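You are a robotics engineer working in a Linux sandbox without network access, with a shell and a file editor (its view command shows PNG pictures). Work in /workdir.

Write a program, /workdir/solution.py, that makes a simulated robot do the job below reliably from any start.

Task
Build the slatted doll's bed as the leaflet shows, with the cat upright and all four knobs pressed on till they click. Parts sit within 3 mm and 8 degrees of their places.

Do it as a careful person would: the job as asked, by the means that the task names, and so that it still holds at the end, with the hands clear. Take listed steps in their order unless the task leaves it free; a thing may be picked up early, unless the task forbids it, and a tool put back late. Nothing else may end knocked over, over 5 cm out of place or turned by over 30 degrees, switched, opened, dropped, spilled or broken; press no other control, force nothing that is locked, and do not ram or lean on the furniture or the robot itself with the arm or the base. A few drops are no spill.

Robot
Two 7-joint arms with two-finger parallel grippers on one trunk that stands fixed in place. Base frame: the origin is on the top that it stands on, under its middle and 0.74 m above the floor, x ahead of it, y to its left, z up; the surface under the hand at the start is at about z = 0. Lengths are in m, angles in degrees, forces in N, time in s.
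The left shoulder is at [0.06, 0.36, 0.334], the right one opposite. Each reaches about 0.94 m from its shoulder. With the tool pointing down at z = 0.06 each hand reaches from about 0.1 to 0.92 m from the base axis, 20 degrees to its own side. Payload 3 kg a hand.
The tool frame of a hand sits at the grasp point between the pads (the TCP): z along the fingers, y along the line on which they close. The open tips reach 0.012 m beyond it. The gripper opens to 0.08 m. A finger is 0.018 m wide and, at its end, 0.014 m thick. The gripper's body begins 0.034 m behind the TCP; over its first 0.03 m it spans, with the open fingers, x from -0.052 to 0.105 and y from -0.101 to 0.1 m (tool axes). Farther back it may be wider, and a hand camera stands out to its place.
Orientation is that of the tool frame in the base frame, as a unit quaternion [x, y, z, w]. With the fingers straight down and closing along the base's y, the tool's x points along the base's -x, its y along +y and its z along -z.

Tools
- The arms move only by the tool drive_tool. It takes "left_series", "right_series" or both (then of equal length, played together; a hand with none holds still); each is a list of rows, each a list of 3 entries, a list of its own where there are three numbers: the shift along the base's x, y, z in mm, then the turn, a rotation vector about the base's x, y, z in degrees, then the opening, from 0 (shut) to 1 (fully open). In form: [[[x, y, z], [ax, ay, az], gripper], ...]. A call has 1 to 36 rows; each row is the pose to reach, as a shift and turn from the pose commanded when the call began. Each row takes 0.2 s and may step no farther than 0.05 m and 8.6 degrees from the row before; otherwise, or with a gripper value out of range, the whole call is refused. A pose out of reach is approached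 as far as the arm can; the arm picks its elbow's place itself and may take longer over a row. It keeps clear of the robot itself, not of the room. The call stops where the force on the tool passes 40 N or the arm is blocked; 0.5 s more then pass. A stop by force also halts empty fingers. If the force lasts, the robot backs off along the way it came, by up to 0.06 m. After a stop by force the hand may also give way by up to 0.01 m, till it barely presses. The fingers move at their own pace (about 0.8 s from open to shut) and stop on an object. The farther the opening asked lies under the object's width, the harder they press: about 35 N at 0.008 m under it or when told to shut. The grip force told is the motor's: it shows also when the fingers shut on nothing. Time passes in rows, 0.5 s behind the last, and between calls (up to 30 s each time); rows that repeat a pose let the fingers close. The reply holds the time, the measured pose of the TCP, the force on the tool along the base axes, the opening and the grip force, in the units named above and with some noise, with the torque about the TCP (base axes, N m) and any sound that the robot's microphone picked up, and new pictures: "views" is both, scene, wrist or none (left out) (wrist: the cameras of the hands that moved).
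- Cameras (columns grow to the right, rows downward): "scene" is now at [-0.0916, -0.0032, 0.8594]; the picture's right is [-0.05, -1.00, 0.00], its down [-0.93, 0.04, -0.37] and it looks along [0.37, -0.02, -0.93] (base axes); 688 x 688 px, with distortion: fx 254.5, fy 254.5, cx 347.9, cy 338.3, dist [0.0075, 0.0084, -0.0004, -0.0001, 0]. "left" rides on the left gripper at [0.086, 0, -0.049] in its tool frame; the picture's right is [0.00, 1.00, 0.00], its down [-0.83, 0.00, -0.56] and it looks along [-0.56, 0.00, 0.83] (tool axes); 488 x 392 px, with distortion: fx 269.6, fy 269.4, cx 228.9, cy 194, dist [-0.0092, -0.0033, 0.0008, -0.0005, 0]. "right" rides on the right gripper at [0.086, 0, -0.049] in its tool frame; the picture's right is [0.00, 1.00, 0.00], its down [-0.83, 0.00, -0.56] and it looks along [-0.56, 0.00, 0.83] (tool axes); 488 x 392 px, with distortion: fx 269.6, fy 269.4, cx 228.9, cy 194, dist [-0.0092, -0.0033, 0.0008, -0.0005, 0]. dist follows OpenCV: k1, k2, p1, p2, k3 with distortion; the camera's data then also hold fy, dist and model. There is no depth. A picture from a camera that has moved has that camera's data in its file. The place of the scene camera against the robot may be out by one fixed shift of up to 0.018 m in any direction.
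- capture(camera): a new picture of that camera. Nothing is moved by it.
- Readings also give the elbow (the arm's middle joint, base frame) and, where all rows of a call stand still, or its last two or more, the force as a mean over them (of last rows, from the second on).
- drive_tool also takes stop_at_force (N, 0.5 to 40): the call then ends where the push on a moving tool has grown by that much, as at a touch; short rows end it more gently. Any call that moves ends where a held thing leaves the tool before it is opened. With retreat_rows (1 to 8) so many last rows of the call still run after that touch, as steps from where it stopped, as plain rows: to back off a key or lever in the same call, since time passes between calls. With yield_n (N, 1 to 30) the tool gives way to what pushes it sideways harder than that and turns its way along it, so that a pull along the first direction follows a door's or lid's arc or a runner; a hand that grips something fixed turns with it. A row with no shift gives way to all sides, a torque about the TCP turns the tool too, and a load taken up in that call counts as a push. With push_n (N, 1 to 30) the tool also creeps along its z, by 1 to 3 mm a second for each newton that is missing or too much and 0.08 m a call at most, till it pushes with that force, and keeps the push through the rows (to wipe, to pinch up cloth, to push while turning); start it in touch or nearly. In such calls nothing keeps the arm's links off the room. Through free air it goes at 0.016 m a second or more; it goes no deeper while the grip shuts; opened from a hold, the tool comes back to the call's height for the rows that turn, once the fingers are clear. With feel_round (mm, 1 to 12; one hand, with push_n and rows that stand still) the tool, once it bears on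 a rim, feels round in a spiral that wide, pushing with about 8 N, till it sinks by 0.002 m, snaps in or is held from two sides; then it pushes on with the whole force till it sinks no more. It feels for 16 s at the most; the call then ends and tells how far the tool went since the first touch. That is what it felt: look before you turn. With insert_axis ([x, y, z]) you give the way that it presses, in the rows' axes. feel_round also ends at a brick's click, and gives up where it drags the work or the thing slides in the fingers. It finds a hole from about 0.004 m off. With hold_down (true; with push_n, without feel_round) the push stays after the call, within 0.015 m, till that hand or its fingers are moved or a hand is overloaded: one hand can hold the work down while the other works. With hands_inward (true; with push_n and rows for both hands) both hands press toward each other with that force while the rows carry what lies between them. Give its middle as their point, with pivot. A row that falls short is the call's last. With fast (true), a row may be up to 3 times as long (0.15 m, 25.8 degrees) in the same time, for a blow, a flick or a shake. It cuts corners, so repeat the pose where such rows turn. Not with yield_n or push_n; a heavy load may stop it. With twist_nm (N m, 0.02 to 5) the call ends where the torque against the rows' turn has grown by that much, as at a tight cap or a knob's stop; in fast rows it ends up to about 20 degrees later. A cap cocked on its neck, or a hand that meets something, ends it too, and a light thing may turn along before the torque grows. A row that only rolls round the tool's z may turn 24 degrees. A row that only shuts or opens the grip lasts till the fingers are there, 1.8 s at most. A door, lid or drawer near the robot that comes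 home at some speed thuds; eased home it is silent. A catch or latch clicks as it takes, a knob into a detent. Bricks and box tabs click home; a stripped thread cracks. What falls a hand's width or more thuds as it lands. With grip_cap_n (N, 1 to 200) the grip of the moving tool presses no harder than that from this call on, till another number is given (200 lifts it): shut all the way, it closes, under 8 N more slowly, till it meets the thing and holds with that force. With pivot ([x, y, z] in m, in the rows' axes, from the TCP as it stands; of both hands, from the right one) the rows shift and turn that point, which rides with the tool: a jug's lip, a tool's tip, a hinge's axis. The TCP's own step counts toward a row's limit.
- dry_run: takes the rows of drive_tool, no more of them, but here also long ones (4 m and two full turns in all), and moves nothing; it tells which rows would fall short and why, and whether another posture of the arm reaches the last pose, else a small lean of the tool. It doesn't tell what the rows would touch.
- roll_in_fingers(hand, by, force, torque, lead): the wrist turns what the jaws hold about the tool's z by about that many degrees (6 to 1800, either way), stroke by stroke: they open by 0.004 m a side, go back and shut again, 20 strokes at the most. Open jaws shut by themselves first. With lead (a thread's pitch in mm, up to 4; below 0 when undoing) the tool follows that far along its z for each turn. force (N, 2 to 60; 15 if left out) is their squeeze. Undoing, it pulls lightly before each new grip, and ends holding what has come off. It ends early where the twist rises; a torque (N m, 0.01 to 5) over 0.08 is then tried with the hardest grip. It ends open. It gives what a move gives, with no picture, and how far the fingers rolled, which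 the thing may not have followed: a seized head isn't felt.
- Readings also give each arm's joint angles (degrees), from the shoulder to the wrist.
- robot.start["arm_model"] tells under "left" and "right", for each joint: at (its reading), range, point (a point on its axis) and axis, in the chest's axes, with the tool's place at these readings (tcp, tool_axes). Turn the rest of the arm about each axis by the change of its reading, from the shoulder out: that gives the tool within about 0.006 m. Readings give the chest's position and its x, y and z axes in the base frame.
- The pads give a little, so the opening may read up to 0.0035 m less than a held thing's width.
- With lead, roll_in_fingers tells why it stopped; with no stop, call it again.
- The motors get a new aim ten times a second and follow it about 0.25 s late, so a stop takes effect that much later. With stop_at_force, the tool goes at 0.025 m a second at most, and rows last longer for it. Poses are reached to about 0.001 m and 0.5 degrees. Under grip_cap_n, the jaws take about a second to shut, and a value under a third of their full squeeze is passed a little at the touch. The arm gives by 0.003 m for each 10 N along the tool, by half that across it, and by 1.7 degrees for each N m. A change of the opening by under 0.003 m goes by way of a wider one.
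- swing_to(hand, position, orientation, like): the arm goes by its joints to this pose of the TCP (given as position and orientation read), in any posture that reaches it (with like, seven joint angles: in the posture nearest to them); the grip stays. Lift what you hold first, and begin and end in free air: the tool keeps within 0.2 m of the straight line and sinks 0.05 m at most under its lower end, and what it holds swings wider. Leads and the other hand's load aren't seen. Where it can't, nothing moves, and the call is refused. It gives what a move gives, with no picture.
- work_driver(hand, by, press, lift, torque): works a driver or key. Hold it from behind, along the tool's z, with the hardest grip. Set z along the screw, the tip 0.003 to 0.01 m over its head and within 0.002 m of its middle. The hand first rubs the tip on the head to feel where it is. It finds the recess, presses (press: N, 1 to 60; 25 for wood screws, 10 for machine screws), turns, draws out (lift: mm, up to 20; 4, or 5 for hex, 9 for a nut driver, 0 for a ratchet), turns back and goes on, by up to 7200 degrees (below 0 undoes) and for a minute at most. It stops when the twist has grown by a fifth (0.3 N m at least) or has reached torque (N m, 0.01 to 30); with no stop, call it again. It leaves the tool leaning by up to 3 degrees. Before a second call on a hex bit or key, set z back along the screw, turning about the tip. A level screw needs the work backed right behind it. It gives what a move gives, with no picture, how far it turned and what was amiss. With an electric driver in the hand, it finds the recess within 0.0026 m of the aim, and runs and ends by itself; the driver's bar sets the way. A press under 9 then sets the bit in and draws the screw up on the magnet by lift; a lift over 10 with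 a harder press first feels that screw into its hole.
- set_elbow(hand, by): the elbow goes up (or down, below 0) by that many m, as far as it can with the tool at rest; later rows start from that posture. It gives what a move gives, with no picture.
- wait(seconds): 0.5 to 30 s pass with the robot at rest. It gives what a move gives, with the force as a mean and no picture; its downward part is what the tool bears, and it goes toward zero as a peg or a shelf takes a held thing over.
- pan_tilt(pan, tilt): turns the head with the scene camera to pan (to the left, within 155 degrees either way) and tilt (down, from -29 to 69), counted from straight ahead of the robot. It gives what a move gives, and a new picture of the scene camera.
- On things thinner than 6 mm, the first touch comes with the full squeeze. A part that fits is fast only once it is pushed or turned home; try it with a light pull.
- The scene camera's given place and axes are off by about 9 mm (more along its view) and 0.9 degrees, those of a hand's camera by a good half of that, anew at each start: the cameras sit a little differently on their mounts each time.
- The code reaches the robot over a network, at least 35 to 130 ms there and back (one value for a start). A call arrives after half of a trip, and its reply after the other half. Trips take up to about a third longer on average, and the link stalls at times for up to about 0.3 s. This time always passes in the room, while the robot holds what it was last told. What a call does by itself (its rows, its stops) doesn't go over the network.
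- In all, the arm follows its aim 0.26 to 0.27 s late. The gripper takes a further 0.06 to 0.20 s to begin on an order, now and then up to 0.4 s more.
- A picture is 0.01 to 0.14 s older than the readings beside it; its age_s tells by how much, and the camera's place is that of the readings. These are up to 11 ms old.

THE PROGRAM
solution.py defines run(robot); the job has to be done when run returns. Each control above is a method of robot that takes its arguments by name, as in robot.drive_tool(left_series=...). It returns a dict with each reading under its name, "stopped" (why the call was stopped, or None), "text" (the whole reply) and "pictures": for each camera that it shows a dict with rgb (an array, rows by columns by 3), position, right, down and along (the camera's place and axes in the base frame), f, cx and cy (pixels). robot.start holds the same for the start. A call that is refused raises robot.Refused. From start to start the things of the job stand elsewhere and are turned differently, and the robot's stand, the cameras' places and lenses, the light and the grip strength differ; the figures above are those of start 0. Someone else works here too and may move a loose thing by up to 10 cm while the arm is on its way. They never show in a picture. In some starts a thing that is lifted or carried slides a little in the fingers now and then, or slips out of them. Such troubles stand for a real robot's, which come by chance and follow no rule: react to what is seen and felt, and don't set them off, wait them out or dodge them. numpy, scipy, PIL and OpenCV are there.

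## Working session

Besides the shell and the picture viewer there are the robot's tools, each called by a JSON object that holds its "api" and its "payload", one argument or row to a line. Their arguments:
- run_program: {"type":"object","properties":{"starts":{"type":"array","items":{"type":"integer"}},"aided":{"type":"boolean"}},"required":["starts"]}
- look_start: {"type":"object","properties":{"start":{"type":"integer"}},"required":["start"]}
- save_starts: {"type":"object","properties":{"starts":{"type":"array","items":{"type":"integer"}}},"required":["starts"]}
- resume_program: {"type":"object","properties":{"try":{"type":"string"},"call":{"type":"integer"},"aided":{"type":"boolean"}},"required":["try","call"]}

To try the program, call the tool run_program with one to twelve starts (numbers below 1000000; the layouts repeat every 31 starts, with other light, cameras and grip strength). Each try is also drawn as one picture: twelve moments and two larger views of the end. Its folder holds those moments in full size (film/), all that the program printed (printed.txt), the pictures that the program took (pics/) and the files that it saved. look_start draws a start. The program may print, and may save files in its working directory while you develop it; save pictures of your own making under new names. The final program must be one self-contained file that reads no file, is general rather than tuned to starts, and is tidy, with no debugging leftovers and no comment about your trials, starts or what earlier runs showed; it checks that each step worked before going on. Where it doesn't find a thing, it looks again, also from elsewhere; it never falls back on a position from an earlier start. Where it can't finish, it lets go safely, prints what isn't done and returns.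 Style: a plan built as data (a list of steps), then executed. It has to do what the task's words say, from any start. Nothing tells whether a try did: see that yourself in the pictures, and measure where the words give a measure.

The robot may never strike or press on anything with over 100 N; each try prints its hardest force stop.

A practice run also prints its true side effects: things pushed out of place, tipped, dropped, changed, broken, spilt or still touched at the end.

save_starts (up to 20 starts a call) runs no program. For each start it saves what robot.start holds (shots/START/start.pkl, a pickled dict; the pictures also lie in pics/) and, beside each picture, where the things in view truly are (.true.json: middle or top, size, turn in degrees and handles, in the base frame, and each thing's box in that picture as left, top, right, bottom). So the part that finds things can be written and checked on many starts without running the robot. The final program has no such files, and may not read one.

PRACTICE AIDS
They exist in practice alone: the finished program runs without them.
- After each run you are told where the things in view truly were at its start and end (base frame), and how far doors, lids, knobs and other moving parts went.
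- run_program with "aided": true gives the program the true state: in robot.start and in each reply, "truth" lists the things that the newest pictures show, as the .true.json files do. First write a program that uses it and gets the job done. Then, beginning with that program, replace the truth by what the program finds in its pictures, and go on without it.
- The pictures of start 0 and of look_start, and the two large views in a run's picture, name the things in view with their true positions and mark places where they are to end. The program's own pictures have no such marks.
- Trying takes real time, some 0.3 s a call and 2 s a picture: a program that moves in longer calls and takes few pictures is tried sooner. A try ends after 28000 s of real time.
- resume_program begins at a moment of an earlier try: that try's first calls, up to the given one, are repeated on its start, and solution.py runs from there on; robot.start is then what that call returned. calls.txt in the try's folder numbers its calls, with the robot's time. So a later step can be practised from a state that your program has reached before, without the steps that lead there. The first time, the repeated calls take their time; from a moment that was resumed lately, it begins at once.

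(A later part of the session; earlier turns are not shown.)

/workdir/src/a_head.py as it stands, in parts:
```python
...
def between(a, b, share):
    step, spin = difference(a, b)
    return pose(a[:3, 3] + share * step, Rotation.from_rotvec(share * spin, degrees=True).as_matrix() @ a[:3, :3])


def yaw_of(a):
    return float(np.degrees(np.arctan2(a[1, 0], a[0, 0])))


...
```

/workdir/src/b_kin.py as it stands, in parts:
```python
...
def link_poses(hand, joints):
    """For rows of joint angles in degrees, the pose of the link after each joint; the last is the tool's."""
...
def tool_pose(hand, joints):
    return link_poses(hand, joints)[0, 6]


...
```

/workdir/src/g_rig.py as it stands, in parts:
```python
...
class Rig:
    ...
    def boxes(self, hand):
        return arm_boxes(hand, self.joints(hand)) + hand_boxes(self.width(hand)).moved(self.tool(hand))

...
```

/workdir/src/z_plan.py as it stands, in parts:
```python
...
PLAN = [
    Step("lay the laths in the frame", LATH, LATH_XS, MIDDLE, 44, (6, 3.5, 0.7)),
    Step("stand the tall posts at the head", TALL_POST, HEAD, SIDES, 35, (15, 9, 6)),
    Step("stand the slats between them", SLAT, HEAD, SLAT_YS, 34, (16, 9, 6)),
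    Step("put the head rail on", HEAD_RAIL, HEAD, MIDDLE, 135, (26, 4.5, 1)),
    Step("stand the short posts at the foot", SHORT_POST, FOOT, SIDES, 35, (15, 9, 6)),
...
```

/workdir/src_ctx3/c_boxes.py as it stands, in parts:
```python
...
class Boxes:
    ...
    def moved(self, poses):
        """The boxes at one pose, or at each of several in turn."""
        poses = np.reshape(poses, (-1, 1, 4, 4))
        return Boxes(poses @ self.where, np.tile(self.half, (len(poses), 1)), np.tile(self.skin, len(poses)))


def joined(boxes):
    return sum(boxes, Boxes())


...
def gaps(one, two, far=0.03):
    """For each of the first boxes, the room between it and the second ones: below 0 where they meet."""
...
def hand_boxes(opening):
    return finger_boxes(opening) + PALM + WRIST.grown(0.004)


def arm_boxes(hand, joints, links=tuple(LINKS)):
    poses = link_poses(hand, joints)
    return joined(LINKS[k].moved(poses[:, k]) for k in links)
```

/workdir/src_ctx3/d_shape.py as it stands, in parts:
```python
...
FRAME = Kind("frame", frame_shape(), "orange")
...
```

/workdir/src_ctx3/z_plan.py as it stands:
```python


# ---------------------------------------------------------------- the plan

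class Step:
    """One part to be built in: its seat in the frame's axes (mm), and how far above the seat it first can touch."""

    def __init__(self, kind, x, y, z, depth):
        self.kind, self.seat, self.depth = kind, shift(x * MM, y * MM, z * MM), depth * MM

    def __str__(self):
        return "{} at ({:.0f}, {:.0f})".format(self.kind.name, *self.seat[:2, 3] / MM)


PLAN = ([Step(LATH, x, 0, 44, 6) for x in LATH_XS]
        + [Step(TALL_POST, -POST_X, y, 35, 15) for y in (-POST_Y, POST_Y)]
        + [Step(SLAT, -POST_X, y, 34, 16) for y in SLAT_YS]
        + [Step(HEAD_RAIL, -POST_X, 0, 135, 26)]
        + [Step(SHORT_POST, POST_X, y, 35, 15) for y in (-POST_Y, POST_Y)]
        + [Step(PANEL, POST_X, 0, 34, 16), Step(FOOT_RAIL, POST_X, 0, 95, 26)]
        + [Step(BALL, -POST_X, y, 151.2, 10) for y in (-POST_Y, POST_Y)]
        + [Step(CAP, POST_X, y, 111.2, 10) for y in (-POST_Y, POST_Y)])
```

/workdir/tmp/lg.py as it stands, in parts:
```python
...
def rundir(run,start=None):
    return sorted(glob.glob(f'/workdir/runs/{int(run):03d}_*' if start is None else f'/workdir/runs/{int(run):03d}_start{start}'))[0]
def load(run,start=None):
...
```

```bash
cd /workdir && cat src/m_route.py src/n_build.py src/z_plan.py tmp/r1.py tmp/dev_log.py
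```

```text
# ---------------------------------------------------------------- which part goes where next, and by which hand

HOVER = 0.014
AT_REST, IN_SEAT = 0.004, 0.0015
COST_LIMIT = 40.0
CANTS = (0, -4, 4, -8, 8)


class Move:
    """A part's way in one hand: from a stance at it to a stance at a seat, or at a resting place on the table."""

    def __init__(self, cost, part, source, target, seat=None):
        self.cost, self.part, self.source, self.target, self.seat = cost, part, source, target, seat


def cost_of(move):
    return move.cost if move else COST_LIMIT + 20


class Router:
    """Plans moves on the bench as it is at one moment, each for one arm while the other is parked."""

    def __init__(self, bench, banned):
        self.bench, self.banned, self.sites = bench, banned, {}

    def after(self, steps, *kept):
        """The router for the bench as it will be once these steps are done, but for some parts kept loose."""
        bench, kinds = copy.copy(self.bench), [step.kind for step in steps]
        bench.built = bench.built + [Thing(step.kind, seat) for step in steps for seat in self.bench.open_seats(step)]
        bench.loose = [part for part in bench.loose if part.kind not in kinds or part in kept]
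        return Router(bench, self.banned)

    def site(self, key, hand, kind, at, rise, ease, left_out, grips, cants=(0,)):
        if (key, hand, grips) not in self.sites:
            arm = Arm(hand, self.bench.obstacles(*left_out), parked_boxes(OTHER[hand]))
            self.sites[key, hand, grips] = Site(arm, kind, at, grips or grips_of(kind), rise, ease, self.banned[hand], cants)
        return self.sites[key, hand, grips]

    def at_rest(self, hand, part, *left_out, grips=None):
        is_low = part in self.bench.loose and part.middle[2] < 0.012 and part.kind.alike < ROUND
        return self.site(part, hand, part.kind, part.at, 0.04, AT_REST, (part,) + left_out, grips, CANTS if is_low else (0,))

    def at_seat(self, hand, step, seat, grips=None):
        there = [part for part in self.bench.built if part.at is seat]
        return self.site(id(seat), hand, step.kind, self.bench.frame.at @ seat, step.depth + HOVER, IN_SEAT, there, grips)

    def can_take(self, part):
        return any(best_stances([self.at_rest(hand, part)], COST_LIMIT / 2)[1] for hand in HANDS)

    def straight(self, step, part, seats, *left_out):
        """The cheapest move that takes a part straight to one of these seats, or None."""
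        best = None
        for hand, seat in itertools.product(HANDS, seats):
            cost, stances = best_stances([self.at_rest(hand, part, *left_out), self.at_seat(hand, step, seat)],
                                         min(COST_LIMIT, cost_of(best)))
            best = Move(cost, part, *stances, seat) if stances else best
        return best

    def resting_places(self, part, most=10):
        """Poses on the table that have much room round them and lie well for both arms, the best first."""
        kind, found = part.kind, []
        grid = np.array([shift(x, y) for x in np.arange(0.14, 0.58, 0.025) for y in np.arange(-0.6, 0.75, 0.025)])
        around = self.bench.obstacles(part) + MAST + PEDESTALS
        tall = around[around.where[:, 2, 3] + around.half[:, 2] > 0.035].grown(0.025)
        for (number, rest), yaw in itertools.product(enumerate(kind.rests), range(0, 360, 45)):
            if yaw < 360 / kind.alike or abs(rest[2, 2]) < 0.9:
                poses = grid @ turn("z", yaw) @ shift(*-apply(rest, kind.shape.middle)[:2]) @ rest
                room = gaps(kind.shape.boxes.moved(poses), around + tall, 0.05).reshape(len(poses), -1).min(1)
                costs = np.linalg.norm(grid[:, :2, 3] - [0.36, 0], axis=1) - 10 * room + 0.25 * number
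                found += list(zip(costs[room > 0.015], poses[room > 0.015]))
        kept = []
        for _, at in sorted(found, key=lambda item: item[0]):
            if all(distance > 0.1 or angle > 30 for distance, angle in (apart(at, other) for other in kept)):
                kept.append(at)
                if len(kept) == most * len(kind.rests):
                    break
        return [Thing(kind, at) for at in kept]

    def relay(self, step, part, later):
        """The cheapest move of a part to a resting place from which, by that later router, it gets to a seat."""
        hands = [hand for hand in HANDS if best_stances([self.at_rest(hand, part)], COST_LIMIT)[1]]
        moves = []
        for place in self.resting_places(part) if hands else ():
            for hand in hands:
                cost, stances = best_stances([self.at_rest(hand, part), self.at_rest(hand, place, part)], COST_LIMIT)
                onward = stances and later.straight(step, place, self.bench.open_seats(step), part)
                moves += [Move(cost + onward.cost, part, *stances)] if onward else []
            if len(moves) >= 4:
                break
        return min(moves, key=cost_of, default=None)

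    def rescue(self, steps):
        """A move that takes a part for a later one of these steps away from where the bed would shut it in."""
        for number, step in enumerate(steps):
            for part in self.bench.parts(step.kind) if number else ():
                if gaps(part.boxes, self.bench.frame.boxes, 0.2).min() < 0.13 and not part.is_free:
                    later = self.after(steps[:number])
                    part.is_free = later.can_take(part)
                    move = None if part.is_free else self.relay(step, part, later)
                    if move:
                        return move
        return None

    def next_move(self, step):
        """The next move for a step. Parts and seats that would be harder to get at later on come first."""
        parts, seats, full = self.bench.parts(step.kind), self.bench.open_seats(step), self.after([step])
        moves = [move for move in (self.straight(step, part, seats) for part in parts) if move]
        if len(seats) > 1 and moves:
            part = min(moves, key=lambda move: 1.2 * move.cost - cost_of(full.straight(step, move.part, seats))).part
            moves = [move for move in (self.straight(step, part, [seat]) for seat in seats) if move]
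            moves = [min(moves, key=lambda move: move.cost - 0.8 * min(
                [COST_LIMIT] + [best_stances([full.at_seat(hand, step, move.seat)])[0] for hand in HANDS]))]
        if not moves or moves[0].cost > COST_LIMIT / 2:
            for part in [move.part for move in moves] or parts:
                move = self.relay(step, part, self)
                moves += [Move(move.cost + 5, part, move.source, move.target)] if move else []
        return min(moves, key=cost_of, default=None)

    def onward(self, hand, held, width, step):
        """The move for a part that is in the hand: to a seat of this step, if there is one, or else to the table."""
        grips, moves = Grips(inverse(held.at), width, 0.0), []
        for seat in self.bench.open_seats(step) if step else ():
            cost, stances = best_stances([self.at_seat(hand, step, seat, grips)], COST_LIMIT)
            moves += [Move(cost, held, None, stances[0], seat)] if stances else []
        for place in () if moves else self.resting_places(held):
            cost, stances = best_stances([self.at_rest(hand, place, grips=grips)], COST_LIMIT)
            moves += [Move(cost + len(moves) / 2, held, None, stances[0])] if stances else []
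        return min(moves, key=cost_of, default=None)


# ---------------------------------------------------------------- taking parts up and building them in

DOWNWARD = np.array([0.0, 0.0, -1.0])


class Misplaced(Trouble):
    """Something near a point is not as it was last seen."""

    def __init__(self, words, point):
        super().__init__(words)
        self.point = point


def squared(at, grip):
    """A part's pose in the tool's axes after the pads have centred it and turned it square to them."""
    closing = at[:3, :3] @ grip[:3, 1]
    pad = apply(at @ grip, PAD_MIDDLE)
    square = Rotation.align_vectors([(0, 1, 0)], [closing])[0].as_matrix()
    return shift(pad[0], 0, pad[2]) @ pose(axes=square) @ shift(*-pad) @ at


class Builder(Mover):
    """Carries out the moves that the router plans."""

    def __init__(self, robot):
        super().__init__(robot)
        self.banned, self.active = {hand: [] for hand in HANDS}, HANDS[0]

    def go_above(self, stance):
        self.park(OTHER[stance.hand])
        try:
            self.travel(stance.hand, stance.above, shift(z=stance.rise) @ stance.tool)
        except Dropped:
            raise
        except Trouble:
            self.banned[stance.hand].append(stance.tool)
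            raise

    def locate(self, view, part):
        at, score = part.followed([view], self.bench.known(part), 0.005)
        note(" seen %.2f" % score, (at - part.at)[:2, 3].round(4) / MM, end="")  #DEV
        if score < 0.33:
            self.bench.loose.remove(part)
            raise Misplaced(f"a {part.kind.name} is not where it was", part.middle)
        part.at = at

    def aim_at(self, part, stance):
        """Looks at a part from the side and from above, and gives the tool's pose for gripping it."""
        hand, closing = stance.hand, stance.tool[:3, 1]
        across, hold = unit(np.cross(closing, UP)), inverse(part.at) @ stance.tool
        azimuth = np.degrees(np.arctan2(closing[1], closing[0]))
        side = self.look(hand, part.middle, 0.11 + 0.7 * part.kind.shape.radius, (azimuth, azimuth + 180), 30.0)
        if side:
            self.locate(side, part)
        from_side = part.at
        self.go_above(stance)
        self.locate(self.rig.view(hand), part)
        doubt = across @ (from_side - part.at)[:3, 3]
        if side and abs(doubt) < 0.004:
            part.at = shift(*across * doubt) @ part.at
        return part.at @ hold

    def take(self, part, stance):
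        """Grips a part and lifts it."""
        rig, hand, alike = self.rig, stance.hand, inverse(part.at) @ stance.at
        if not 0 <= rig.jaws[hand] - stance.opening < 0.001:
            rig.set_jaws(hand, stance.opening)
        tool = self.aim_at(part, stance)
        rig.place_tool(hand, shift(z=stance.rise) @ tool)
        try:
            stopped = rig.slide(hand, tool[:3, 3] - rig.tool(hand)[:3, 3], 0.005, stop_at_force=8)
            if apart(rig.tool(hand), tool)[0] > 0.003:
                self.banned[hand].append(tool)
                raise Misplaced(f"the hand did not get down to a {part.kind.name} ({stopped})", part.middle)
            rig.set_jaws(hand, 0)
            note(" w%.1f" % ((rig.width(hand) - stance.width) / MM), stopped or "", end="")  #DEV
            if not -0.0036 < rig.width(hand) - stance.width < 0.002:
                raise Misplaced(f"the fingers did not close on a {part.kind.name}", part.middle)
            in_hand = squared(inverse(rig.tool(hand)) @ part.at @ alike, stance.grip)
            if part.in_holder:
                self.draw_out(hand, tool)
        except Misplaced:
            rig.set_jaws(hand, stance.opening)
            rig.slide(hand, (0, 0, tool[2, 3] + stance.rise - rig.tool(hand)[2, 3]))
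            raise
        self.bench.loose.remove(part)
        self.held[hand], rig.holding[hand] = Thing(part.kind, in_hand), rig.width(hand)
        rig.view(hand)  #DEV
        rig.slide(hand, (0, 0, tool[2, 3] + stance.rise - rig.tool(hand)[2, 3]))

    def draw_out(self, hand, tool):
        """Draws a part out of its socket, unless the holder comes along."""
        rig = self.rig
        rig.rows(hand, np.outer(np.minimum(np.arange(1, 11), 6), (0, 0, 0.0026)))
        note(" Fz", rig.force(hand)[2], end="")  #DEV
        if rig.force(hand)[2] < -2.2:
            rig.slide(hand, (0, 0, tool[2, 3] - rig.tool(hand)[2, 3]), 0.002, stop_at_force=8)
            raise Misplaced("a part sticks in the holder", self.bench.holder.middle)

    def sight(self, hand):
        """Measures the frame from where the hand hovers over it."""
        bench, view = self.bench, self.rig.view(hand)
        at, score = track_frame([view], bench.frame.at, bench.known(bench.frame) + self.load(hand).moved(view.tool))
        note(" | frame %.2f" % score, ((at - bench.frame.at)[:2, 3] / MM).round(1), round(apart(at, bench.frame.at)[1], 2), end="")  #DEV
        if score < 0.55:
            raise Misplaced("the frame is not where it was", bench.frame.middle)
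        bench.frame.at = at

    def insert(self, hand, step, turned):
        """Lowers the held part into its seat, feeling for the way in where it lands beside it. Tells if it went in."""
        rig, held = self.rig, self.held[hand]
        self.sight(hand)
        seat = self.bench.frame.at @ turned

        def height():
            return (rig.tool(hand) @ held.at)[2, 3] - seat[2, 3]

        rig.place_tool(hand, shift(z=step.depth + 0.008) @ seat @ inverse(held.at))
        rig.slide(hand, DOWNWARD * (height() + 0.002), 0.001, stop_at_force=4)
        note(" >", ((rig.tool(hand) @ held.at - seat)[:3, 3] / MM).round(1), end="")  #DEV
        for reach in (3, 5):
            if height() > step.sure:
                t = rig.reading["t"]  #DEV
                rig.rows(hand, np.zeros((3, 3)), push_n=4, feel_round=reach, insert_axis=DOWNWARD.tolist())
                note(" feel", round(rig.reading["t"] - t), ((rig.tool(hand) @ held.at - seat)[:3, 3] / MM).round(1), end="")  #DEV
        if height() < step.likely:
            return True
        rig.slide(hand, (0, 0, step.depth + HOVER - height()), 0.004)
        return False

    def press_on(self, hand):
        rig = self.rig
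        z = rig.tool(hand)[2, 3]  #DEV
        for force in (6, 10, 15, 22, 30):
            rig.rows(hand, np.zeros((8, 3)), push_n=force)
            note(" press", force, round((rig.tool(hand)[2, 3] - z) / MM, 1), rig.force(hand)[2], rig.reading["stopped"], [line for line in rig.reading["text"].splitlines() if "heard" in line], end="")  #DEV
            if rig.heard("click"):
                return

    def let_go(self, stance, at):
        """Opens the jaws on a part that rests at a pose, and draws the hand up clear of it."""
        rig, hand = self.rig, stance.hand
        top = apply(at, self.held[hand].kind.shape.corners)[:, 2].max()
        self.held[hand] = None
        rig.set_jaws(hand, stance.opening)
        rig.slide(hand, (0, 0, max(0.02, top + 0.032 - rig.tool(hand)[2, 3])))

    def set_down(self, stance):
        """Lowers the held part till it touches the table."""
        rig, hand = self.rig, stance.hand
        held = self.held[hand]
        self.go_above(stance)
        rig.slide(hand, DOWNWARD * (stance.rise - 0.012))
        rig.slide(hand, DOWNWARD * 0.018, 0.001, stop_at_force=3)
        note(" down", ((rig.tool(hand) @ held.at - stance.at)[:3, 3] / MM).round(1), end="")  #DEV
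        self.let_go(stance, stance.at)
        self.bench.loose.append(Thing(held.kind, stance.at))

    def deliver(self, move, step):
        """Takes the held part to where a move ends. One that won't go into its seat is put down, to be taken anew."""
        bench, stance = self.bench, move.target
        hand = stance.hand
        if move.seat is None:
            return self.set_down(stance)
        turned = inverse(bench.frame.at) @ stance.at
        self.go_above(stance)
        if not (self.insert(hand, step, turned) or self.insert(hand, step, turned)):
            self.held[hand].is_askew = True
            raise Trouble(f"a {step.kind.name} would not go in")
        if step.clicks:
            self.press_on(hand)
        self.let_go(stance, bench.frame.at @ turned)
        bench.built.append(Thing(step.kind, move.seat))

    def advance(self, steps):
        """Makes one move for the first of the steps that are left."""
        router, step, hand = Router(self.bench, self.banned), steps[0], self.active
        held = self.held[hand]
        if held:
            move = router.onward(hand, held, self.rig.width(hand), step if held.kind is step.kind and not held.is_askew else None)
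        else:
            move = router.rescue(steps) or router.next_move(step)
        if move is None:
            raise Trouble(f"no hand can bring a {step.kind.name} to its seat")
        note("\n" + move.part.kind.name, "rest" if move.seat is None else (move.seat[:2, 3] / MM).round(), move.target.hand[0], round(self.rig.reading["t"]), "c%.1f" % move.cost, end="")  #DEV
        if not held:
            self.active = move.source.hand
            self.take(move.part, move.source)
        self.deliver(move, step)

    def check(self, step):
        bench = self.bench
        middle = np.mean([apply(bench.frame.at @ seat, step.kind.shape.middle) for seat in step.seats], 0)
        yaw = yaw_of(bench.frame.at)
        for hand in (self.active, OTHER[self.active]):
            view = self.look(hand, middle, 0.2, (yaw, yaw + 180), 45.0)
            if view:
                break
        else:
            return note("\n no check view")
        at, score = track_frame([view], bench.frame.at, bench.known(bench.frame))
        note("\n CHECK frame %.2f" % score, end="")
        bench.frame.at = at if score > 0.55 else bench.frame.at
        for part in bench.built:
            if part.kind is step.kind:
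                at = bench.frame.at @ part.at @ shift(*part.kind.shape.middle)
                values, _, agreement = fit(lambda v: [(view, view.camera, step.kind.shape, at @ twist(v) @ shift(*-part.kind.shape.middle), bench.known(part))], [0.0005, 0.001, 0.003, 0.03, 0.005, 0.005], (6, 3, 1.5))
                note(" | %.2f" % agreement, (values[:3] / MM).round(1), np.degrees(values[3:]).round(1), end="")

    def carry_out(self, steps):
        """Does the first of the steps that are left, trying again after whatever goes wrong on the way."""
        rig, step, failures = self.rig, steps[0], 0
        while self.bench.open_seats(step):
            try:
                self.advance(steps)
                continue
            except Dropped:
                note("\n DROPPED", rig.reading["t"], rig.tool(self.active)[:3, 3].round(3), rig.reading["stopped"])  #DEV
                self.held[self.active] = None
                rig.set_jaws(self.active, 0.04)
                self.review(self.active, rig.tool(self.active)[:3, 3], 0.36)
            except Misplaced as trouble:
                note("\n !", trouble)  #DEV
                self.review(self.active, trouble.point)
            except Trouble as trouble:
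                note("\n !", trouble)  #DEV
            failures += 1
            if failures > 4:
                raise Trouble("it went wrong too often")
        self.check(step)


# ---------------------------------------------------------------- the plan

class Step:
    """A step of the leaflet: parts of one kind and their seats in the frame's axes. Heights above the seat: at which
    a part can first touch, under which it is likely to be in, and under which it surely is. All are given in mm."""

    def __init__(self, name, kind, xs, ys, z, heights, clicks=False):
        self.name, self.kind, self.clicks = name, kind, clicks
        self.depth, self.likely, self.sure = np.multiply(heights, MM)
        self.seats = [shift(x * MM, y * MM, z * MM) for x in xs for y in ys]


HEAD, FOOT, MIDDLE, SIDES = [-POST_X], [POST_X], [0], [-POST_Y, POST_Y]
PLAN = [
    Step("lay the laths in the frame", LATH, LATH_XS, MIDDLE, 44, (6, 3.5, 0.7)),
    Step("stand the tall posts at the head", TALL_POST, HEAD, SIDES, 35, (15, 9, 6)),
    Step("stand the slats between them", SLAT, HEAD, SLAT_YS, 34, (16, 9, 6)),
    Step("put the head rail on", HEAD_RAIL, HEAD, MIDDLE, 135, (26, 4.5, 1)),
    Step("stand the short posts at the foot", SHORT_POST, FOOT, SIDES, 35, (15, 9, 6)),
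    Step("stand the cat panel between them", PANEL, FOOT, MIDDLE, 34, (16, 9, 3)),
    Step("put the foot rail on", FOOT_RAIL, FOOT, MIDDLE, 95, (26, 4.5, 1)),
    Step("press the ball knobs on at the head", BALL, HEAD, SIDES, 151.2, (10, 7.5, 6.5), clicks=True),
    Step("press the flat knobs on at the foot", CAP, FOOT, SIDES, 111.2, (10, 7.5, 6.5), clicks=True),
]


def run(robot):
    import pickle
    np.set_printoptions(suppress=True, linewidth=200)
    b = Builder(robot)
    b.survey()
    B = b.bench
    pickle.dump(dict(frame=B.frame.at, holder=B.holder.at, leaflets=[l.at for l in B.leaflets], loose=[(p.kind.name, p.at) for p in B.loose], clutter=(B.clutter.where, B.clutter.half)), open('stock.pkl', 'wb'))
    note({k.name: b.bench.lacking(k) for k in KIT if b.bench.lacking(k)})
    for k, step in enumerate(PLAN):
        try:
            b.carry_out(PLAN[k:])
        except Trouble as e:
            print('TROUBLE', step.name, repr(e)); break


# ---- dev logging
import pickle as _pickle, time as _time
class _Log:
    def __init__(self, robot):
        self._r = robot; self.start = robot.start; self.Refused = robot.Refused
        self._f = open('log.pkl', 'wb'); self._n = 0
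        _pickle.dump(('start', {}, robot.start), self._f); self._f.flush()
    def __getattr__(self, name):
        fn = getattr(self._r, name)
        def call(**kw):
            try:
                out = fn(**kw)
            except self.Refused as e:
                _pickle.dump((name, kw, {'refused': str(e)}), self._f); self._f.flush()
                raise
            self._n += 1
            _pickle.dump((name, kw, out), self._f); self._f.flush()
            return out
        return call
_run = run
def run(robot):
    return _run(_Log(robot))
```

```bash
cd /workdir && cat tmp/m3.py tmp/lg.py && cat > tmp/m4.py <<'EOF'
import pickle, numpy as np, collections
np.set_printoptions(suppress=True, linewidth=200, precision=0)
S=pickle.load(open('tmp/swings.pkl','rb'))
print(S[0].keys())
ok=[s for s in S if s['ok']]
d=np.array([np.abs(s['q1']-s['q0']) for s in ok]); dt=np.array([s['dt'] for s in ok])
m=d.max(1)
for lo,hi in ((0,2),(2,5),(5,10),(10,20),(20,40),(40,60),(60,90),(90,130),(130,400)):
    k=(m>=lo)&(m<hi); print(lo,hi,k.sum(),np.percentile(dt[k],[0,5,50,95,99,100]).round(1).tolist())
EOF
python tmp/m4.py
```

```text
from vis import *
import pickle
out=[]
for d in sorted(glob.glob('/workdir/runs/0*_start*')):
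    run=int(d.split('/')[-1][:3]); s=int(d.split('start')[-1])
    if run<14: continue
    try: L=load(run,s)
    except Exception: continue
    last=None
    for i,(n,kw,r) in enumerate(L):
        if n=='swing_to' and kw.get('like') is not None:
            h=kw['hand']; T=pose(kw['position'],Rotation.from_quat(kw['orientation']).as_matrix())
            ok='refused' not in r
            out.append(dict(run=run,s=s,i=i,h=h,ok=ok,q0=np.array(last[h+'_joint angles']),like=np.array(kw['like']),T=T,q1=np.array(r[h+'_joint angles']) if ok else None,
                 other=np.array(last[OTHER[h]+'_joint angles']),stopped=r.get('stopped'),w=last[h+'_grip_width'],dt=r['t']-last['t'] if ok else 0,text=r.get('text','')[:300] if ok and r.get('stopped') else ''))
        if 'left_position' in r: last=r
    del L
pickle.dump(out,open('swings.pkl','wb')); print(len(out),sum(o['ok'] for o in out))
import pickle,sys,numpy as np,glob
sys.path.insert(0,'/workdir')
np.set_printoptions(precision=4,suppress=True,linewidth=170)
def rundir(run,start=None):
    return sorted(glob.glob(f'/workdir/runs/{int(run):03d}_*' if start is None else f'/workdir/runs/{int(run):03d}_start{start}'))[0]
def load(run,start=None):
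    if isinstance(run,tuple): run,start=run
    out=[]
    with open(rundir(run,start)+'/log.pkl','rb') as f:
        while True:
            try: out.append(pickle.load(f))
            except Exception: break
    return out
dict_keys(['run', 's', 'i', 'h', 'ok', 'q0', 'like', 'T', 'q1', 'other', 'stopped', 'w', 'dt', 'text'])
0 2 300 [0.8, 0.9, 1.0, 1.2, 1.6, 1.7]
2 5 125 [0.8, 0.9, 1.0, 1.2, 1.4, 1.7]
5 10 270 [0.9, 0.9, 1.1, 1.5, 3.7, 6.8]
10 20 313 [1.0, 1.0, 1.3, 2.1, 3.2, 7.4]
20 40 533 [1.2, 1.4, 1.8, 2.6, 4.7, 9.4]
40 60 866 [1.7, 2.0, 2.3, 3.2, 6.8, 16.8]
60 90 690 [2.2, 2.4, 2.7, 3.4, 6.1, 10.8]
90 130 321 [2.9, 3.0, 3.5, 7.8, 8.9, 13.9]
130 400 377 [3.9, 4.1, 5.0, 7.2, 11.1, 11.5]
```

```bash
cd /workdir && cat > tmp/m4.py <<'EOF'
import pickle, numpy as np, collections
from vis import *
np.set_printoptions(suppress=True, linewidth=200, precision=0)
S=pickle.load(open('swings.pkl','rb'))
ok=[s for s in S if s['ok']]
d=np.array([np.abs(s['q1']-s['q0']) for s in ok]); dt=np.array([s['dt'] for s in ok])
dist=np.array([np.linalg.norm(tool_pose(s['h'],s['q0'])[:3,3]-s['T'][:3,3]) for s in ok])
def pred(x): return x[0]+np.maximum((d/np.abs(x[1:8])).max(1),dist/abs(x[8]))
x=least_squares(lambda x:pred(x)-dt,[0.9]+[35]*7+[0.3],loss='cauchy',f_scale=0.15).x
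print(x.round(2).tolist()); r=dt-pred(x)
print(np.percentile(r,[1,5,25,50,75,95,97,99]).round(2).tolist())
for s,e in zip(ok,r): s['extra']=e
big=[s for s in ok if s['extra']>1.5]
print(len(big))
for s in big[::2][:60]: print(s['run'],s['s'],s['i'],s['h'][0],s['q0'],s['q1'],'%.1f'%s['extra'])
EOF
cd tmp && python m4.py
```

```text
[0.92, 36.28, 35.87, 35.26, 36.07, 42.94, 43.67, 42.84, 0.37]
[-0.22, -0.16, -0.07, 0.01, 0.12, 0.74, 0.96, 4.54]
89
16 0 27 r [  18.  -52.  -52.  146.  -38.   64. -190.] [ 34. -24. -24. 133. -10.  67. -73.] 4.5
19 0 27 r [  18.  -52.  -52.  146.  -38.   64. -190.] [ 34. -24. -25. 134. -10.  67. -73.] 4.5
19 4 64 l [ 61.  -2.  -4. 143. -32.  32. -97.] [ 41.   6.   4. 158.  -1.  16.  43.] 2.0
19 6 27 r [  18.  -52.  -52.  146.  -38.   64. -190.] [ 33. -20.   2. 146.  13.  72.  28.] 5.4
20 0 68 l [  49.    8.    3.  154.   -6.   17. -126.] [  43.   35.   24.  113.  -21.   33. -190.] 1.6
20 17 28 r [  18.  -52.  -52.  146.  -37.   64. -191.] [ 34. -17. -25. 124.  -9.  69. -72.] 4.8
20 17 115 r [ 60.  32.   2. 111.  -1.  37.  62.] [  8.  -1.  -5. 118.  -1.  63.   8.] 2.4
20 18 56 l [  57.   26.    6.  103.    3.   53. -120.] [ 65.  22.   2. 129.  -5.  34. -22.] 2.1
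20 18 68 l [  57.   27.    5.  103.    4.   54. -120.] [ 65.  22.   2. 129.  -5.  33. -22.] 2.4
21 20 27 r [  18.  -51.  -52.  146.  -37.   64. -191.] [ 50. -10.  -6. 136.  15.  70.  37.] 4.4
21 23 27 r [  18.  -52.  -52.  146.  -38.   64. -190.] [ 36. -20.  -3. 147.  11.  73.  28.] 4.2
21 24 27 r [  18.  -52.  -52.  146.  -37.   64. -190.] [ 16. -25.  -8. 135. -10.  67. -74.] 3.8
21 26 28 r [  18.  -52.  -52.  146.  -38.   64. -190.] [ 37. -24. -30. 135.  -5.  71. -77.] 4.8
21 29 27 r [  18.  -52.  -52.  146.  -38.   64. -190.] [ 34. -30. -29. 141. -10.  67. -77.] 4.7
22 3100 94 l [  47.    9.    5.  153.   -2.   19. -129.] [  61.   25.   10.  121.   27.   39. -114.] 4.9
22 3100 284 l [-57. -10.  50. 155.   6.  62.  -9.] [ 44. -22.  37. 129. -16. 102. -19.] 1.6
22 3100 411 l [142.  65. -81. 172.  60.  56.  84.] [132.  43. -93. 167.  28.  41.  99.] 1.5
22 3100 510 r [ 55.  24.   4. 107.  -2.  50.   3.] [ 55.  19.   4. 104.  -2.  57.   3.] 1.8
22 3101 92 r [-20.  29.   6. 126.  41.  41.  40.] [-54. -35.  -1. 125.  -0.  90. -45.] 4.5
22 3101 142 l [  61.   54.    4.   56.    2.   72. -117.] [  61.   52.    4.   50.    2.   80. -116.] 5.7
22 3103 72 r [64. 40.  1. 98. -1. 42. 65.] [ 54.   9.   7. 150.  -7.  25. -21.] 4.1
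22 3103 338 l [ 67.  71. -84. 166.  53.  96. -54.] [106.  39. -95. 146.  -6.  97. -36.] 1.8
22 3103 419 r [ 54. -10.   1. 152.  13.  29. -46.] [ 49.  32.   0. 105.  -1.  46. -10.] 14.6
22 3104 82 l [ 56.  19.  -2. 136.   1.  25.  50.] [ 74.  52.  -7.  83.  50.  30. 102.] 5.1
22 3104 317 r [ 51.  14.   2. 125.  27.  62.  39.] [ 64.   8. -12. 123.  27.  70.  41.] 1.9
22 3104 563 l [-54.  65.  83. 162. -61. 115.  19.] [-93.  43. 145. 161. -29. 117. -13.] 3.3
22 3106 116 r [ 31.  10.   4. 148.  22.  51.  17.] [-62.   4.   6. 157.  15.  47.  11.] 5.9
22 3106 304 r [ 61.  -5.  -7. 154. -31.  24.  79.] [ 62.  21.   0. 114.  -3.  49. -33.] 2.5
22 3106 511 r [-11. -50.  55. 159.  32.  65. 102.] [ 40.  16.  -2. 135.  10.  30.  89.] 5.8
22 3108 28 r [  18.  -52.  -52.  146.  -38.   64. -190.] [ 32. -19. -19. 127.  -9.  67. -69.] 5.2
22 3108 110 r [  66.   26.    1.  124.   -1.   30. -100.] [ 57.   4.  -6. 157.  -7.  21. -34.] 4.5
22 3108 247 l [ 59.  27.   1. 109. -16.  72. -21.] [  9.  -4.  -6. 117.  -8.  81. -33.] 3.3
22 3113 55 l [  56.   34.    6.   90.    2.   58. -120.] [  28.   40.   38.  117.  -38.   21. -189.] 8.3
22 3113 119 r [ 41.  15.   8. 140.  27.  48.  27.] [ -5. -10.   2. 133.  13.  69.  -8.] 6.1
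22 3114 27 r [  18.  -52.  -52.  146.  -38.   64. -190.] [ 40. -10.   2. 136.  16.  71.  34.] 4.7
22 3114 104 r [  46.   10.    0.  147.   19.   34. -150.] [ -3. -12.  -1. 136.   9.  62. -98.] 4.1
22 3114 248 r [  54.    7.    3.  136.   -1.   37. -123.] [ 68.  34.  -2.  96.   9.  45. -46.] 1.8
22 3114 493 l [  36.   -4.   -5.  148.  -28.   22. -124.] [ 34.   2.  -5. 146.  15.  29. -73.] 6.9
22 3114 517 l [  36.   -5.   -5.  148.  -28.   22. -124.] [ 34.   2.  -5. 146.  15.  29. -74.] 7.2
22 3117 28 r [  18.  -52.  -52.  146.  -38.   64. -190.] [ 35. -17. -26. 124. -10.  70. -71.] 4.5
22 3117 121 r [  30.   13.   -3.  128.  -52.   17. -106.] [  19.    7.   10.  128.  -42.   24. -115.] 6.1
22 3119 27 r [  18.  -52.  -52.  146.  -38.   64. -190.] [ 34. -24. -24. 133. -10.  67. -73.] 4.6
22 3119 220 r [ 65.  20.   0. 115.  17.  52.  54.] [ 74.  21.  -7. 112.  43.  32. 104.] 1.7
22 3119 447 l [   8.    3.   32.  160.  136.  -22. -194.] [   7.  -11.   17.  159.   69.   23. -188.] 1.9
22 3119 510 l [   8.   -2.  -38.  160. -130.  -16.    7.] [  8. -10. -19. 161. -65.  21. -86.] 1.6
```

```bash
cd /workdir/tmp && cat tl.py vis.py; python tl.py 22 3114 455 492; tail -22 ../runs/022_start3114/log.txt
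```

```text
# timeline: tl.py run start [from to]
from lg import *
L=load(int(sys.argv[1]),int(sys.argv[2])); a=int(sys.argv[3]) if len(sys.argv)>3 else 0; b=int(sys.argv[4]) if len(sys.argv)>4 else None
last=None;n=0
for i,(name,kw,r) in enumerate(L):
    if 'refused' not in r and name!='start': n+=1
    if i in range(len(L))[a:b]:
        h=kw.get('hand') or kw.get('camera') or ('left' if 'left_series' in kw else 'right')
        if 'refused' in r: print(i,name,h,'REFUSED',r['refused'],np.round(kw.get('position',0),3),np.round(kw.get('like',0)))
        elif name=='capture': print(i,n,'capture',h)
        else: print(i,n,name[:5],h[0],r['t'],np.round(r[h+'_position'],4),np.round(r[h+'_joint angles']).astype(int),'w',r[h+'_grip_width'],'F',r[h+'_ft_force'],(r['stopped'] or '')[:30],[l for l in r['text'].splitlines() if l.startswith('heard')] or '')
import sys; sys.path.insert(0,'/workdir/tmp')
from lg import *
import glob
exec(''.join(open(f).read() for f in sorted(glob.glob('/workdir/src/[a-y]_*.py'))))
ERR0={'left':np.array([.58,-1.27,-3.13,6.15,6.29,2.37])*1e-3,'right':np.array([3.28,2.08,-2.14,8.83,3.01,0])*1e-3,'scene':np.zeros(6)}
def cams(err=None):
    c={h:Camera() for h in HANDS}
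    for h in HANDS:
        if err is not None: c[h].mount_error=err[h]
    return c
def rtool(r,h): return pose(r[h+'_position'],Rotation.from_quat(r[h+'_orientation']).as_matrix())
def getviews(run,C,only=None):
    V=[];last=None
    for i,(n,kw,r) in enumerate(load(run)):
        if 'left_position' in r: last=r
        if n!='capture' or (only is not None and not only(i,len(V))): continue
        for h,p in r.get('pictures',{}).items():
            if h=='scene': continue
            o=OTHER[h]; q=last[o+'_joint angles']
            body=MAST+PEDESTALS+arm_boxes(o,q)+hand_boxes(last[o+'_grip_width']).moved(rtool(last,o))+finger_boxes(last[h+'_grip_width']).moved(rtool(last,h))
            v=View(p,C[h],rtool(last,h),body); v.name=h; v.rgb=p['rgb']; v.call=i; v.r=last; V.append(v)
    return V
def draw(v,items,sc=4,crop=True,pad=14,gain=1.0,size=None,rot=True,boxes=None):
    im=cv2.resize(np.clip(v.rgb[...,::-1]*gain,0,255).astype('u1'),None,fx=sc,fy=sc,interpolation=cv2.INTER_CUBIC); allp=[]
    for it in items:
        shape,at=it[:2]; bl=it[2] if len(it)>2 else Boxes()
        P,uv,n=visible_edges(v,shape,at,bl); allp.append(uv)
        for u in uv: cv2.circle(im,tuple(int(round(c*4)) for c in (u+0.5)*sc-0.5),4,(0,0,255),-1,cv2.LINE_AA,2)
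    for w,h in (zip(boxes.where,boxes.half+boxes.skin[:,None]) if boxes is not None else ()):
        if (apply(inverse(v.camera),apply(w,CORNERS*h))[:,2]<0.02).any(): continue
        c=(v.project(apply(w,CORNERS*h))+0.5)*sc-0.5
        for i in range(8):
            for b in (1,2,4):
                if not i&b: cv2.line(im,tuple(int(a) for a in c[i]),tuple(int(a) for a in c[i|b]),(0,255,0),1,cv2.LINE_AA)
    if crop:
        allp=np.concatenate(allp)
        if len(allp)==0: return None
        lo=np.maximum(allp.min(0)-pad,0)*sc; hi=(allp.max(0)+pad)*sc
        im=im[int(lo[1]):int(hi[1]),int(lo[0]):int(hi[0])]
    if size: 
        k=size/max(im.shape[:2]); im=cv2.resize(im,None,fx=k,fy=k,interpolation=cv2.INTER_AREA if k<1 else cv2.INTER_CUBIC)
    return np.ascontiguousarray(im[::-1,::-1]) if rot and v.name!='scene' else im
def sheet(ims,cols,out='/workdir/tmp/a.png'):
    ims=[i for i in ims if i is not None]
    H=max(i.shape[0] for i in ims);W=max(i.shape[1] for i in ims)
    ims=[np.pad(i,((0,H-i.shape[0]),(0,W-i.shape[1]),(0,0))) for i in ims]
    while len(ims)%cols: ims.append(ims[0]*0)
    cv2.imwrite(out,np.vstack([np.hstack(ims[i:i+cols]) for i in range(0,len(ims),cols)]))

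KIND={'doll bed frame':FRAME,'bed lath':LATH,'headboard slat':SLAT,'footboard panel':PANEL,'tall bed post':TALL_POST,'short bed post':SHORT_POST,'head rail':HEAD_RAIL,'foot rail':FOOT_RAIL,'ball knob':BALL,'flat knob':CAP,'slat holder':HOLDER}
def truth_of(run):
    out=[]
    for n,kw,r in load(run):
        for t in r.get('truth') or []:
            if not any(t['name']==o['name'] and np.linalg.norm(np.subtract(t['centre'],o['centre']))<0.01 for o in out): out.append(t)
    return out
def true_pose(t):
    k=KIND[t['name']]; return shift(*t['centre'][:2])@turn('z',t['yaw'])
SURVEYS={s:14 for s in (0,12,16)}|{s:15 for s in (1,2,3,4,5,6,7,8,9,10,11,13)}
def zero(): return {k:np.zeros(6) for k in ERR0}
def calibrated(run):
    """views of a full run with cameras calibrated as in the run"""
    C=cams(); V=getviews(run,C); n=next(i for i,v in enumerate(V) if v.r[v.name+'_grip_width']<.07 or i==len(V)-1)
    S=V[:n]; F=find([v for v in S if v.nominal[2,3]>.38][:11],FRAME,Boxes(),least=.2)[0][1]; F=calibrate(S[:11],F,Boxes())[0]; F=calibrate(S,F,Boxes())[0]
    F=max((track_frame(S[-6:],a,Boxes()) for a in (F,F@turn('z',180))),key=lambda f:f[1])[0]; F=calibrate(S,F,Boxes())[0]
    return V,F,n
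455 450 capture left
456 451 swing l 895.2 [0.4528 0.1659 0.1918] [  35   -6   -8  150   -8   34 -112] w 0.0418 F [-0.5, -0.3, -0.2]  
457 452 swing l 898.6 [0.5055 0.1587 0.1842] [ 26  10  -1 127  -2  58  -4] w 0.0418 F [0.6, 0.1, 0.5]  
458 453 swing l 899.9 [0.469  0.1752 0.0641] [ 25  20   0 136  -2  39  -4] w 0.0418 F [-0.7, 0.5, -0.2]  
459 454 capture left
460 455 swing l 901.0 [0.4692 0.1751 0.0644] [ 25  20   0 136  -2  39  -4] w 0.0418 F [0.0, -0.2, -0.6]  
461 456 drive l 903.6 [0.4692 0.1746 0.0244] [ 25  26   0 135  -2  34  -3] w 0.0418 F [0.1, -0.1, 0.1]  
462 457 drive l 904.9 [0.4692 0.1746 0.0244] [ 25  26   0 135  -2  34  -3] w 0.0237 F [0.2, 0.3, 0.4]  
463 458 capture left
464 459 drive l 906.7 [0.4699 0.1755 0.0652] [ 25  20   0 136  -2  39  -4] w 0.0237 F [0.7, -0.3, -0.7]  
465 460 swing l 908.2 [0.5064 0.1597 0.1856] [ 24  10   0 127  -2  58  -4] w 0.0237 F [0.4, -0.1, 0.5]  
466 461 swing l 910.1 [0.2511 0.0669 0.2757] [ 51 -22   5 148   5  69   8] w 0.0237 F [1.4, 0.1, -1.0]  
467 462 swing l 911.2 [0.2515 0.0671 0.2151] [ 50 -16   5 152   5  58   8] w 0.0237 F [-0.5, 0.0, 0.1]  
468 463 capture left
469 464 swing l 912.5 [0.2515 0.0669 0.1941] [ 50 -13   6 153   5  54   8] w 0.0237 F [0.2, -0.6, -0.4]  
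470 465 drive l 917.4 [0.2515 0.0665 0.1757] [ 50 -10   6 154   5  51   8] w 0.0237 F [0.2, 0.3, 0.8] stopped in row 21 (left hand): ['heard: snap']
471 466 drive l 919.7 [0.251  0.0667 0.1756] [ 50 -10   6 154   5  51   8] w 0.0237 F [-0.1, 0.2, 7.4]  
472 467 drive l 922.0 [0.2511 0.0665 0.1756] [ 50 -10   6 154   5  51   8] w 0.0237 F [-0.2, 0.4, 10.1]  
473 468 drive l 924.2 [0.2513 0.0661 0.1755] [ 50 -10   6 154   5  51   8] w 0.0237 F [-1.3, 1.4, 16.4]  
474 469 drive l 926.5 [0.2513 0.0658 0.174 ] [ 50 -10   6 154   5  50   8] w 0.0239 F [-0.1, 1.5, 21.6]  
475 470 drive l 928.7 [0.2509 0.0662 0.1732] [ 50 -10   6 155   5  50   8] w 0.0241 F [0.7, 1.6, 30.7]  
476 471 drive l 930.7 [0.2511 0.0664 0.1733] [ 50 -10   6 155   5  50   8] w 0.0423 F [0.1, 0.0, -0.5]  
477 472 drive l 932.4 [0.2479 0.0696 0.2039] [ 50 -15   6 154   6  56   8] w 0.0423 F [0.3, 0.3, -0.5]  
478 473 swing l 934.9 [0.3221 0.1164 0.2774] [ 38 -34   2 162  13  46 -58] w 0.0423 F [0.0, -0.1, 0.2]  
479 474 capture left
480 475 drive l 943.8 [0.3221 0.1163 0.2773] [ 38 -34   2 162  13  46 -58] w 0.0403 F [0.9, -0.6, 0.2]  
481 476 swing l 945.8 [0.4616 0.129  0.1616] [ 26   2   4 147  15  28 -74] w 0.0403 F [0.3, 0.5, -0.2]  
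482 477 swing l 947.0 [0.4618 0.129  0.1013] [ 32  11  -1 146  20  20 -79] w 0.0403 F [0.9, -0.2, -0.2]  
483 478 capture left
484 479 swing l 948.5 [0.4619 0.1289 0.1615] [ 32   2  -2 147  14  28 -73] w 0.0403 F [0.5, 0.7, 0.5]  
485 480 swing l 951.9 [0.497  0.0832 0.1138] [ 35  16  -2 134   2  30  31] w 0.0403 F [0.2, -0.4, -0.4]  ['heard: pop, thud']
486 481 swing l 953.1 [0.4629 0.1046 0.0532] [ 34  21  -2 141   2  18  30] w 0.0403 F [0.6, 0.7, -0.4]  
487 482 capture left
488 483 swing l 954.5 [0.4961 0.0827 0.1128] [ 35  16  -2 134   1  30  31] w 0.0403 F [0.6, -0.6, 0.1]  
489 484 swing l 956.2 [0.4492 0.1051 0.2152] [ 38   4  -8 130  11  64  23] w 0.0403 F [-0.6, 0.0, -0.1]  
490 485 capture left
491 486 swing l 960.7 [0.4742 0.1047 0.215 ] [  36   -4   -5  148  -28   22 -124] w 0.0403 F [0.3, 0.0, 0.2]  
panel rest l 726 c3.5 down [ 0.1 -1.2  0.2]
panel [117.   0.] l 744 c0.0 seen 0.47 [ 1.2 -1.3] seen 0.81 [-0.7  0.4] w-0.5  | frame 0.93 [ 0.  -0.2] 0.03 > [ 0.  0. 14.] feel 19 [-1.2  3.9 -0.4]
 CHECK frame 0.76 | 0.66 [-0.4 -0.1  1.2] [-0.3 -0.   0. ]
foot rail [117.   0.] r 790 c1.3 seen 0.75 [ 0.6 -0.1] seen 0.82 [-0.  -0.3] w-0.7  | frame 0.93 [-0.   0.6] 0.04 > [-0.   0.2 -0.4]
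 CHECK frame 0.71 | 0.91 [-0.7  0.2 -0.6] [-0.1 -0.1 -0.1]
ball knob [-117.   72.] l 828 c0.1 seen 0.67 [-0.1 -0.2] seen 0.54 [-0.3  0.1] w-2.5  | frame 0.79 [ 0.3 -0.3] 0.0 > [ 0.  -0.4  0.1] press 6 0.0 5.9 None [] press 10 -0.1 11.2 None [] press 15 -0.1 13.3 None [] press 22 -1.5 21.6 None [] press 30 -2.1 29.4 None []
ball knob [-117.  -72.] l 888 c0.7 seen 0.67 [ 0.4 -0.8] seen 0.68 [-0.2  0.3] w-2.3  | frame 0.86 [-0.3 -0.3] 0.01 > [ 0.  -0.5  0.1] press 6 -0.1 7.4 None [] press 10 -0.1 10.1 None [] press 15 -0.2 16.4 None [] press 22 -1.7 21.6 None [] press 30 -2.5 30.7 None []
 CHECK frame 0.67 | 0.77 [-0.   0.4  0.2] [-0.3 -0.  -0. ] | 0.83 [ 0.  -0.1  0.3] [ 0.3 -0.  -0. ]
flat knob [117.  72.] l 935 c0.5 seen 0.77 [0.4 0.1] seen -0.00 [ 5. -5.]
 ! a flat knob is not where it was

flat knob [117.  72.] l 961 c0.4 seen 0.76 [0.2 0.3] seen 0.01 [ 4.4 -3.8]
 ! a flat knob is not where it was

flat knob [117.  72.] l 984 c0.5 seen 0.77 [0.5 0.5] seen 0.01 [ 4.8 -5.6]
 ! a flat knob is not where it was

flat knob [117.  72.] l 1008 c0.4 seen 0.77 [0.2 0.1] seen 0.01 [ 4.1 -5.1]
 ! a flat knob is not where it was

flat knob [117.  72.] l 1032 c0.4 seen 0.76 [0.1 0.1] seen 0.01 [4.6 4.2]
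 ! a flat knob is not where it was
```

```bash
cd /workdir/tmp && ls ../runs/022_start3114 ../runs/022_start3114/film | head -40; cat > k1.py <<'EOF'
from vis import *
import pickle
exec(open('/workdir/src/z_plan.py').read())
L=load(22,3114)
st=pickle.load(open(rundir(22,3114)+'/stock.pkl','rb'))
F=st['frame']; print(F[:3,3],yaw_of(F))
built=joined(s.kind.shape.boxes.moved(F@seat) for s in PLAN[:8] for seat in s.seats)+FRAME.shape.boxes.moved(F)
for a,b in ((480,481),(481,482),(482,484),(484,485),(485,486),(486,488),(488,489)):
    q0=np.array(L[a][2]['left_joint angles']);q1=np.array(L[b][2]['left_joint angles'])
    rows=np.linspace(q0,q1,21); T=link_poses('left',rows)[:,6]
    g=gaps(hand_boxes(0.04).moved(T),built,0.2).reshape(21,-1)
    ga=[gaps(arm_boxes('left',q),built,0.2).min() for q in rows]
    print(b,(g.min(1)*1e3).round().astype(int),g.argmin(1)[[0,10,20]],'arm',round(min(ga)*1e3))
    # cartesian
    T=np.array([between(T[0],T[-1],s) for s in np.linspace(0,1,21)])
    g=gaps(hand_boxes(0.04).moved(T),built,0.2).reshape(21,-1); print('  cart',(g.min(1)*1e3).round().astype(int))
print(L[485][1], L[485][2]['text'])
EOF
python k1.py
```

```text
../runs/022_start3114:
calls.txt
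film
film.png
log.pkl
log.txt
pics
printed.txt
solution.py
stock.pkl

../runs/022_start3114/film:
00_0s.png
01_52s.png
02_79s.png
03_145s.png
04_187s.png
05_266s.png
06_333s.png
07_461s.png
08_578s.png
09_796s.png
10_935s.png
11_1056s.png
[ 0.3244 -0.052   0.    ] -89.51999905484779
481 [89 85 80 75 71 66 62 57 53 48 44 39 35 32 31 30 31 33 35 38 36] [3 0 6] arm 153
  cart [89 83 77 71 66 61 56 52 48 44 41 39 37 36 36 36 37 37 38 38 36]
482 [36 35 34 33 33 33 33 33 32 32 32 32 32 32 32 32 33 33 33 33 33] [6 6 7] arm 100
  cart [36 35 34 34 34 34 34 34 34 34 34 34 34 34 34 34 34 34 33 33 33]
484 [33 33 33 33 33 32 32 32 32 32 32 32 32 32 32 32 33 33 33 34 36] [7 6 6] arm 100
  cart [33 33 33 33 33 33 33 34 33 33 33 33 33 33 33 33 33 33 34 35 36]
485 [ 36  28  19  11   7   5   2  -1  -3  -6  -8  -1   9  18  27  34  26  18   9   0 -10] [6 6 8] arm 93
  cart [ 36  27  18   9   4   1  -2  -5  -8 -10 -12  -3   7  16  25  33  25  17   9   0 -10]
486 [-10  -9  -8  -7  -6  -5  -4  -3  -2  -1   0   2   3   4   5   6   8   9  10  11   9] [ 8  8 10] arm 42
  cart [-10  -8  -7  -6  -5  -4  -3  -2  -1   0   1   2   3   5   6   7   8   9  10  10   9]
488 [  9  11  10   9   7   6   5   4   2   1   0  -1  -2  -3  -4  -6  -7  -7  -8  -9 -10] [10  8  8] arm 42
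  cart [  9  10  10   9   8   7   5   4   3   2   1   0  -1  -3  -4  -5  -6  -7  -8  -9 -10]
489 [-10  -9  -8  -6  -5  -2   4  10  17  23  30  37  43  50  48  45  42  39  37  35  36] [8 8 3] arm 93
  cart [-10  -9  -8  -7  -5   2   9  15  22  28  35  42  47  45  43  40  38  36  35  35  36]
{'hand': 'left', 'position': [0.49689492695992654, 0.08357529582756378, 0.11359999999999987], 'orientation': [6.568868245244317e-11, 1.0, 1.9652432586420338e-16, -1.0775880908631574e-16], 'like': [33.15778338509668, 16.3230895289293, -0.7952141054942672, 134.15394366868293, 0.45351017033760854, 29.525224887175284, 32.0]} t: 951.9
left_position: [0.497, 0.0832, 0.1138]
left_orientation: [0.001, 1.0, -0.001, 0.0]
left_ft_force: [0.2, -0.4, -0.4]
left_ft_torque: [0.0, -0.02, -0.01]
left_grip_width: 0.0403
left_finger_force: 0.0
left_joint angles: [34.8, 16.3, -2.3, 134.1, 1.5, 29.6, 31.1]
left_elbow: [0.2011, 0.2684, 0.6135]
right_position: [0.2655, -0.6536, 0.5158]
right_orientation: [0.087, 0.996, 0.0, 0.001]
right_ft_force: [0.1, -1.0, 0.1]
right_ft_torque: [-0.03, -0.01, -0.02]
right_grip_width: 0.0428
right_finger_force: 0.0
right_joint angles: [-53.5, -35.1, -1.0, 125.0, -0.6, 89.9, -44.4]
right_elbow: [-0.0106, -0.2685, 0.6401]
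chest position: [-0.0001, -0.0, 0.3339]
chest axes: [[1.0, 0.0, 0.0], [0.0, 1.0, 0.0], [0.0, 0.0, 1.0]]
head pan, tilt: [-12.1, 56.5]
heard: pop, thud
```

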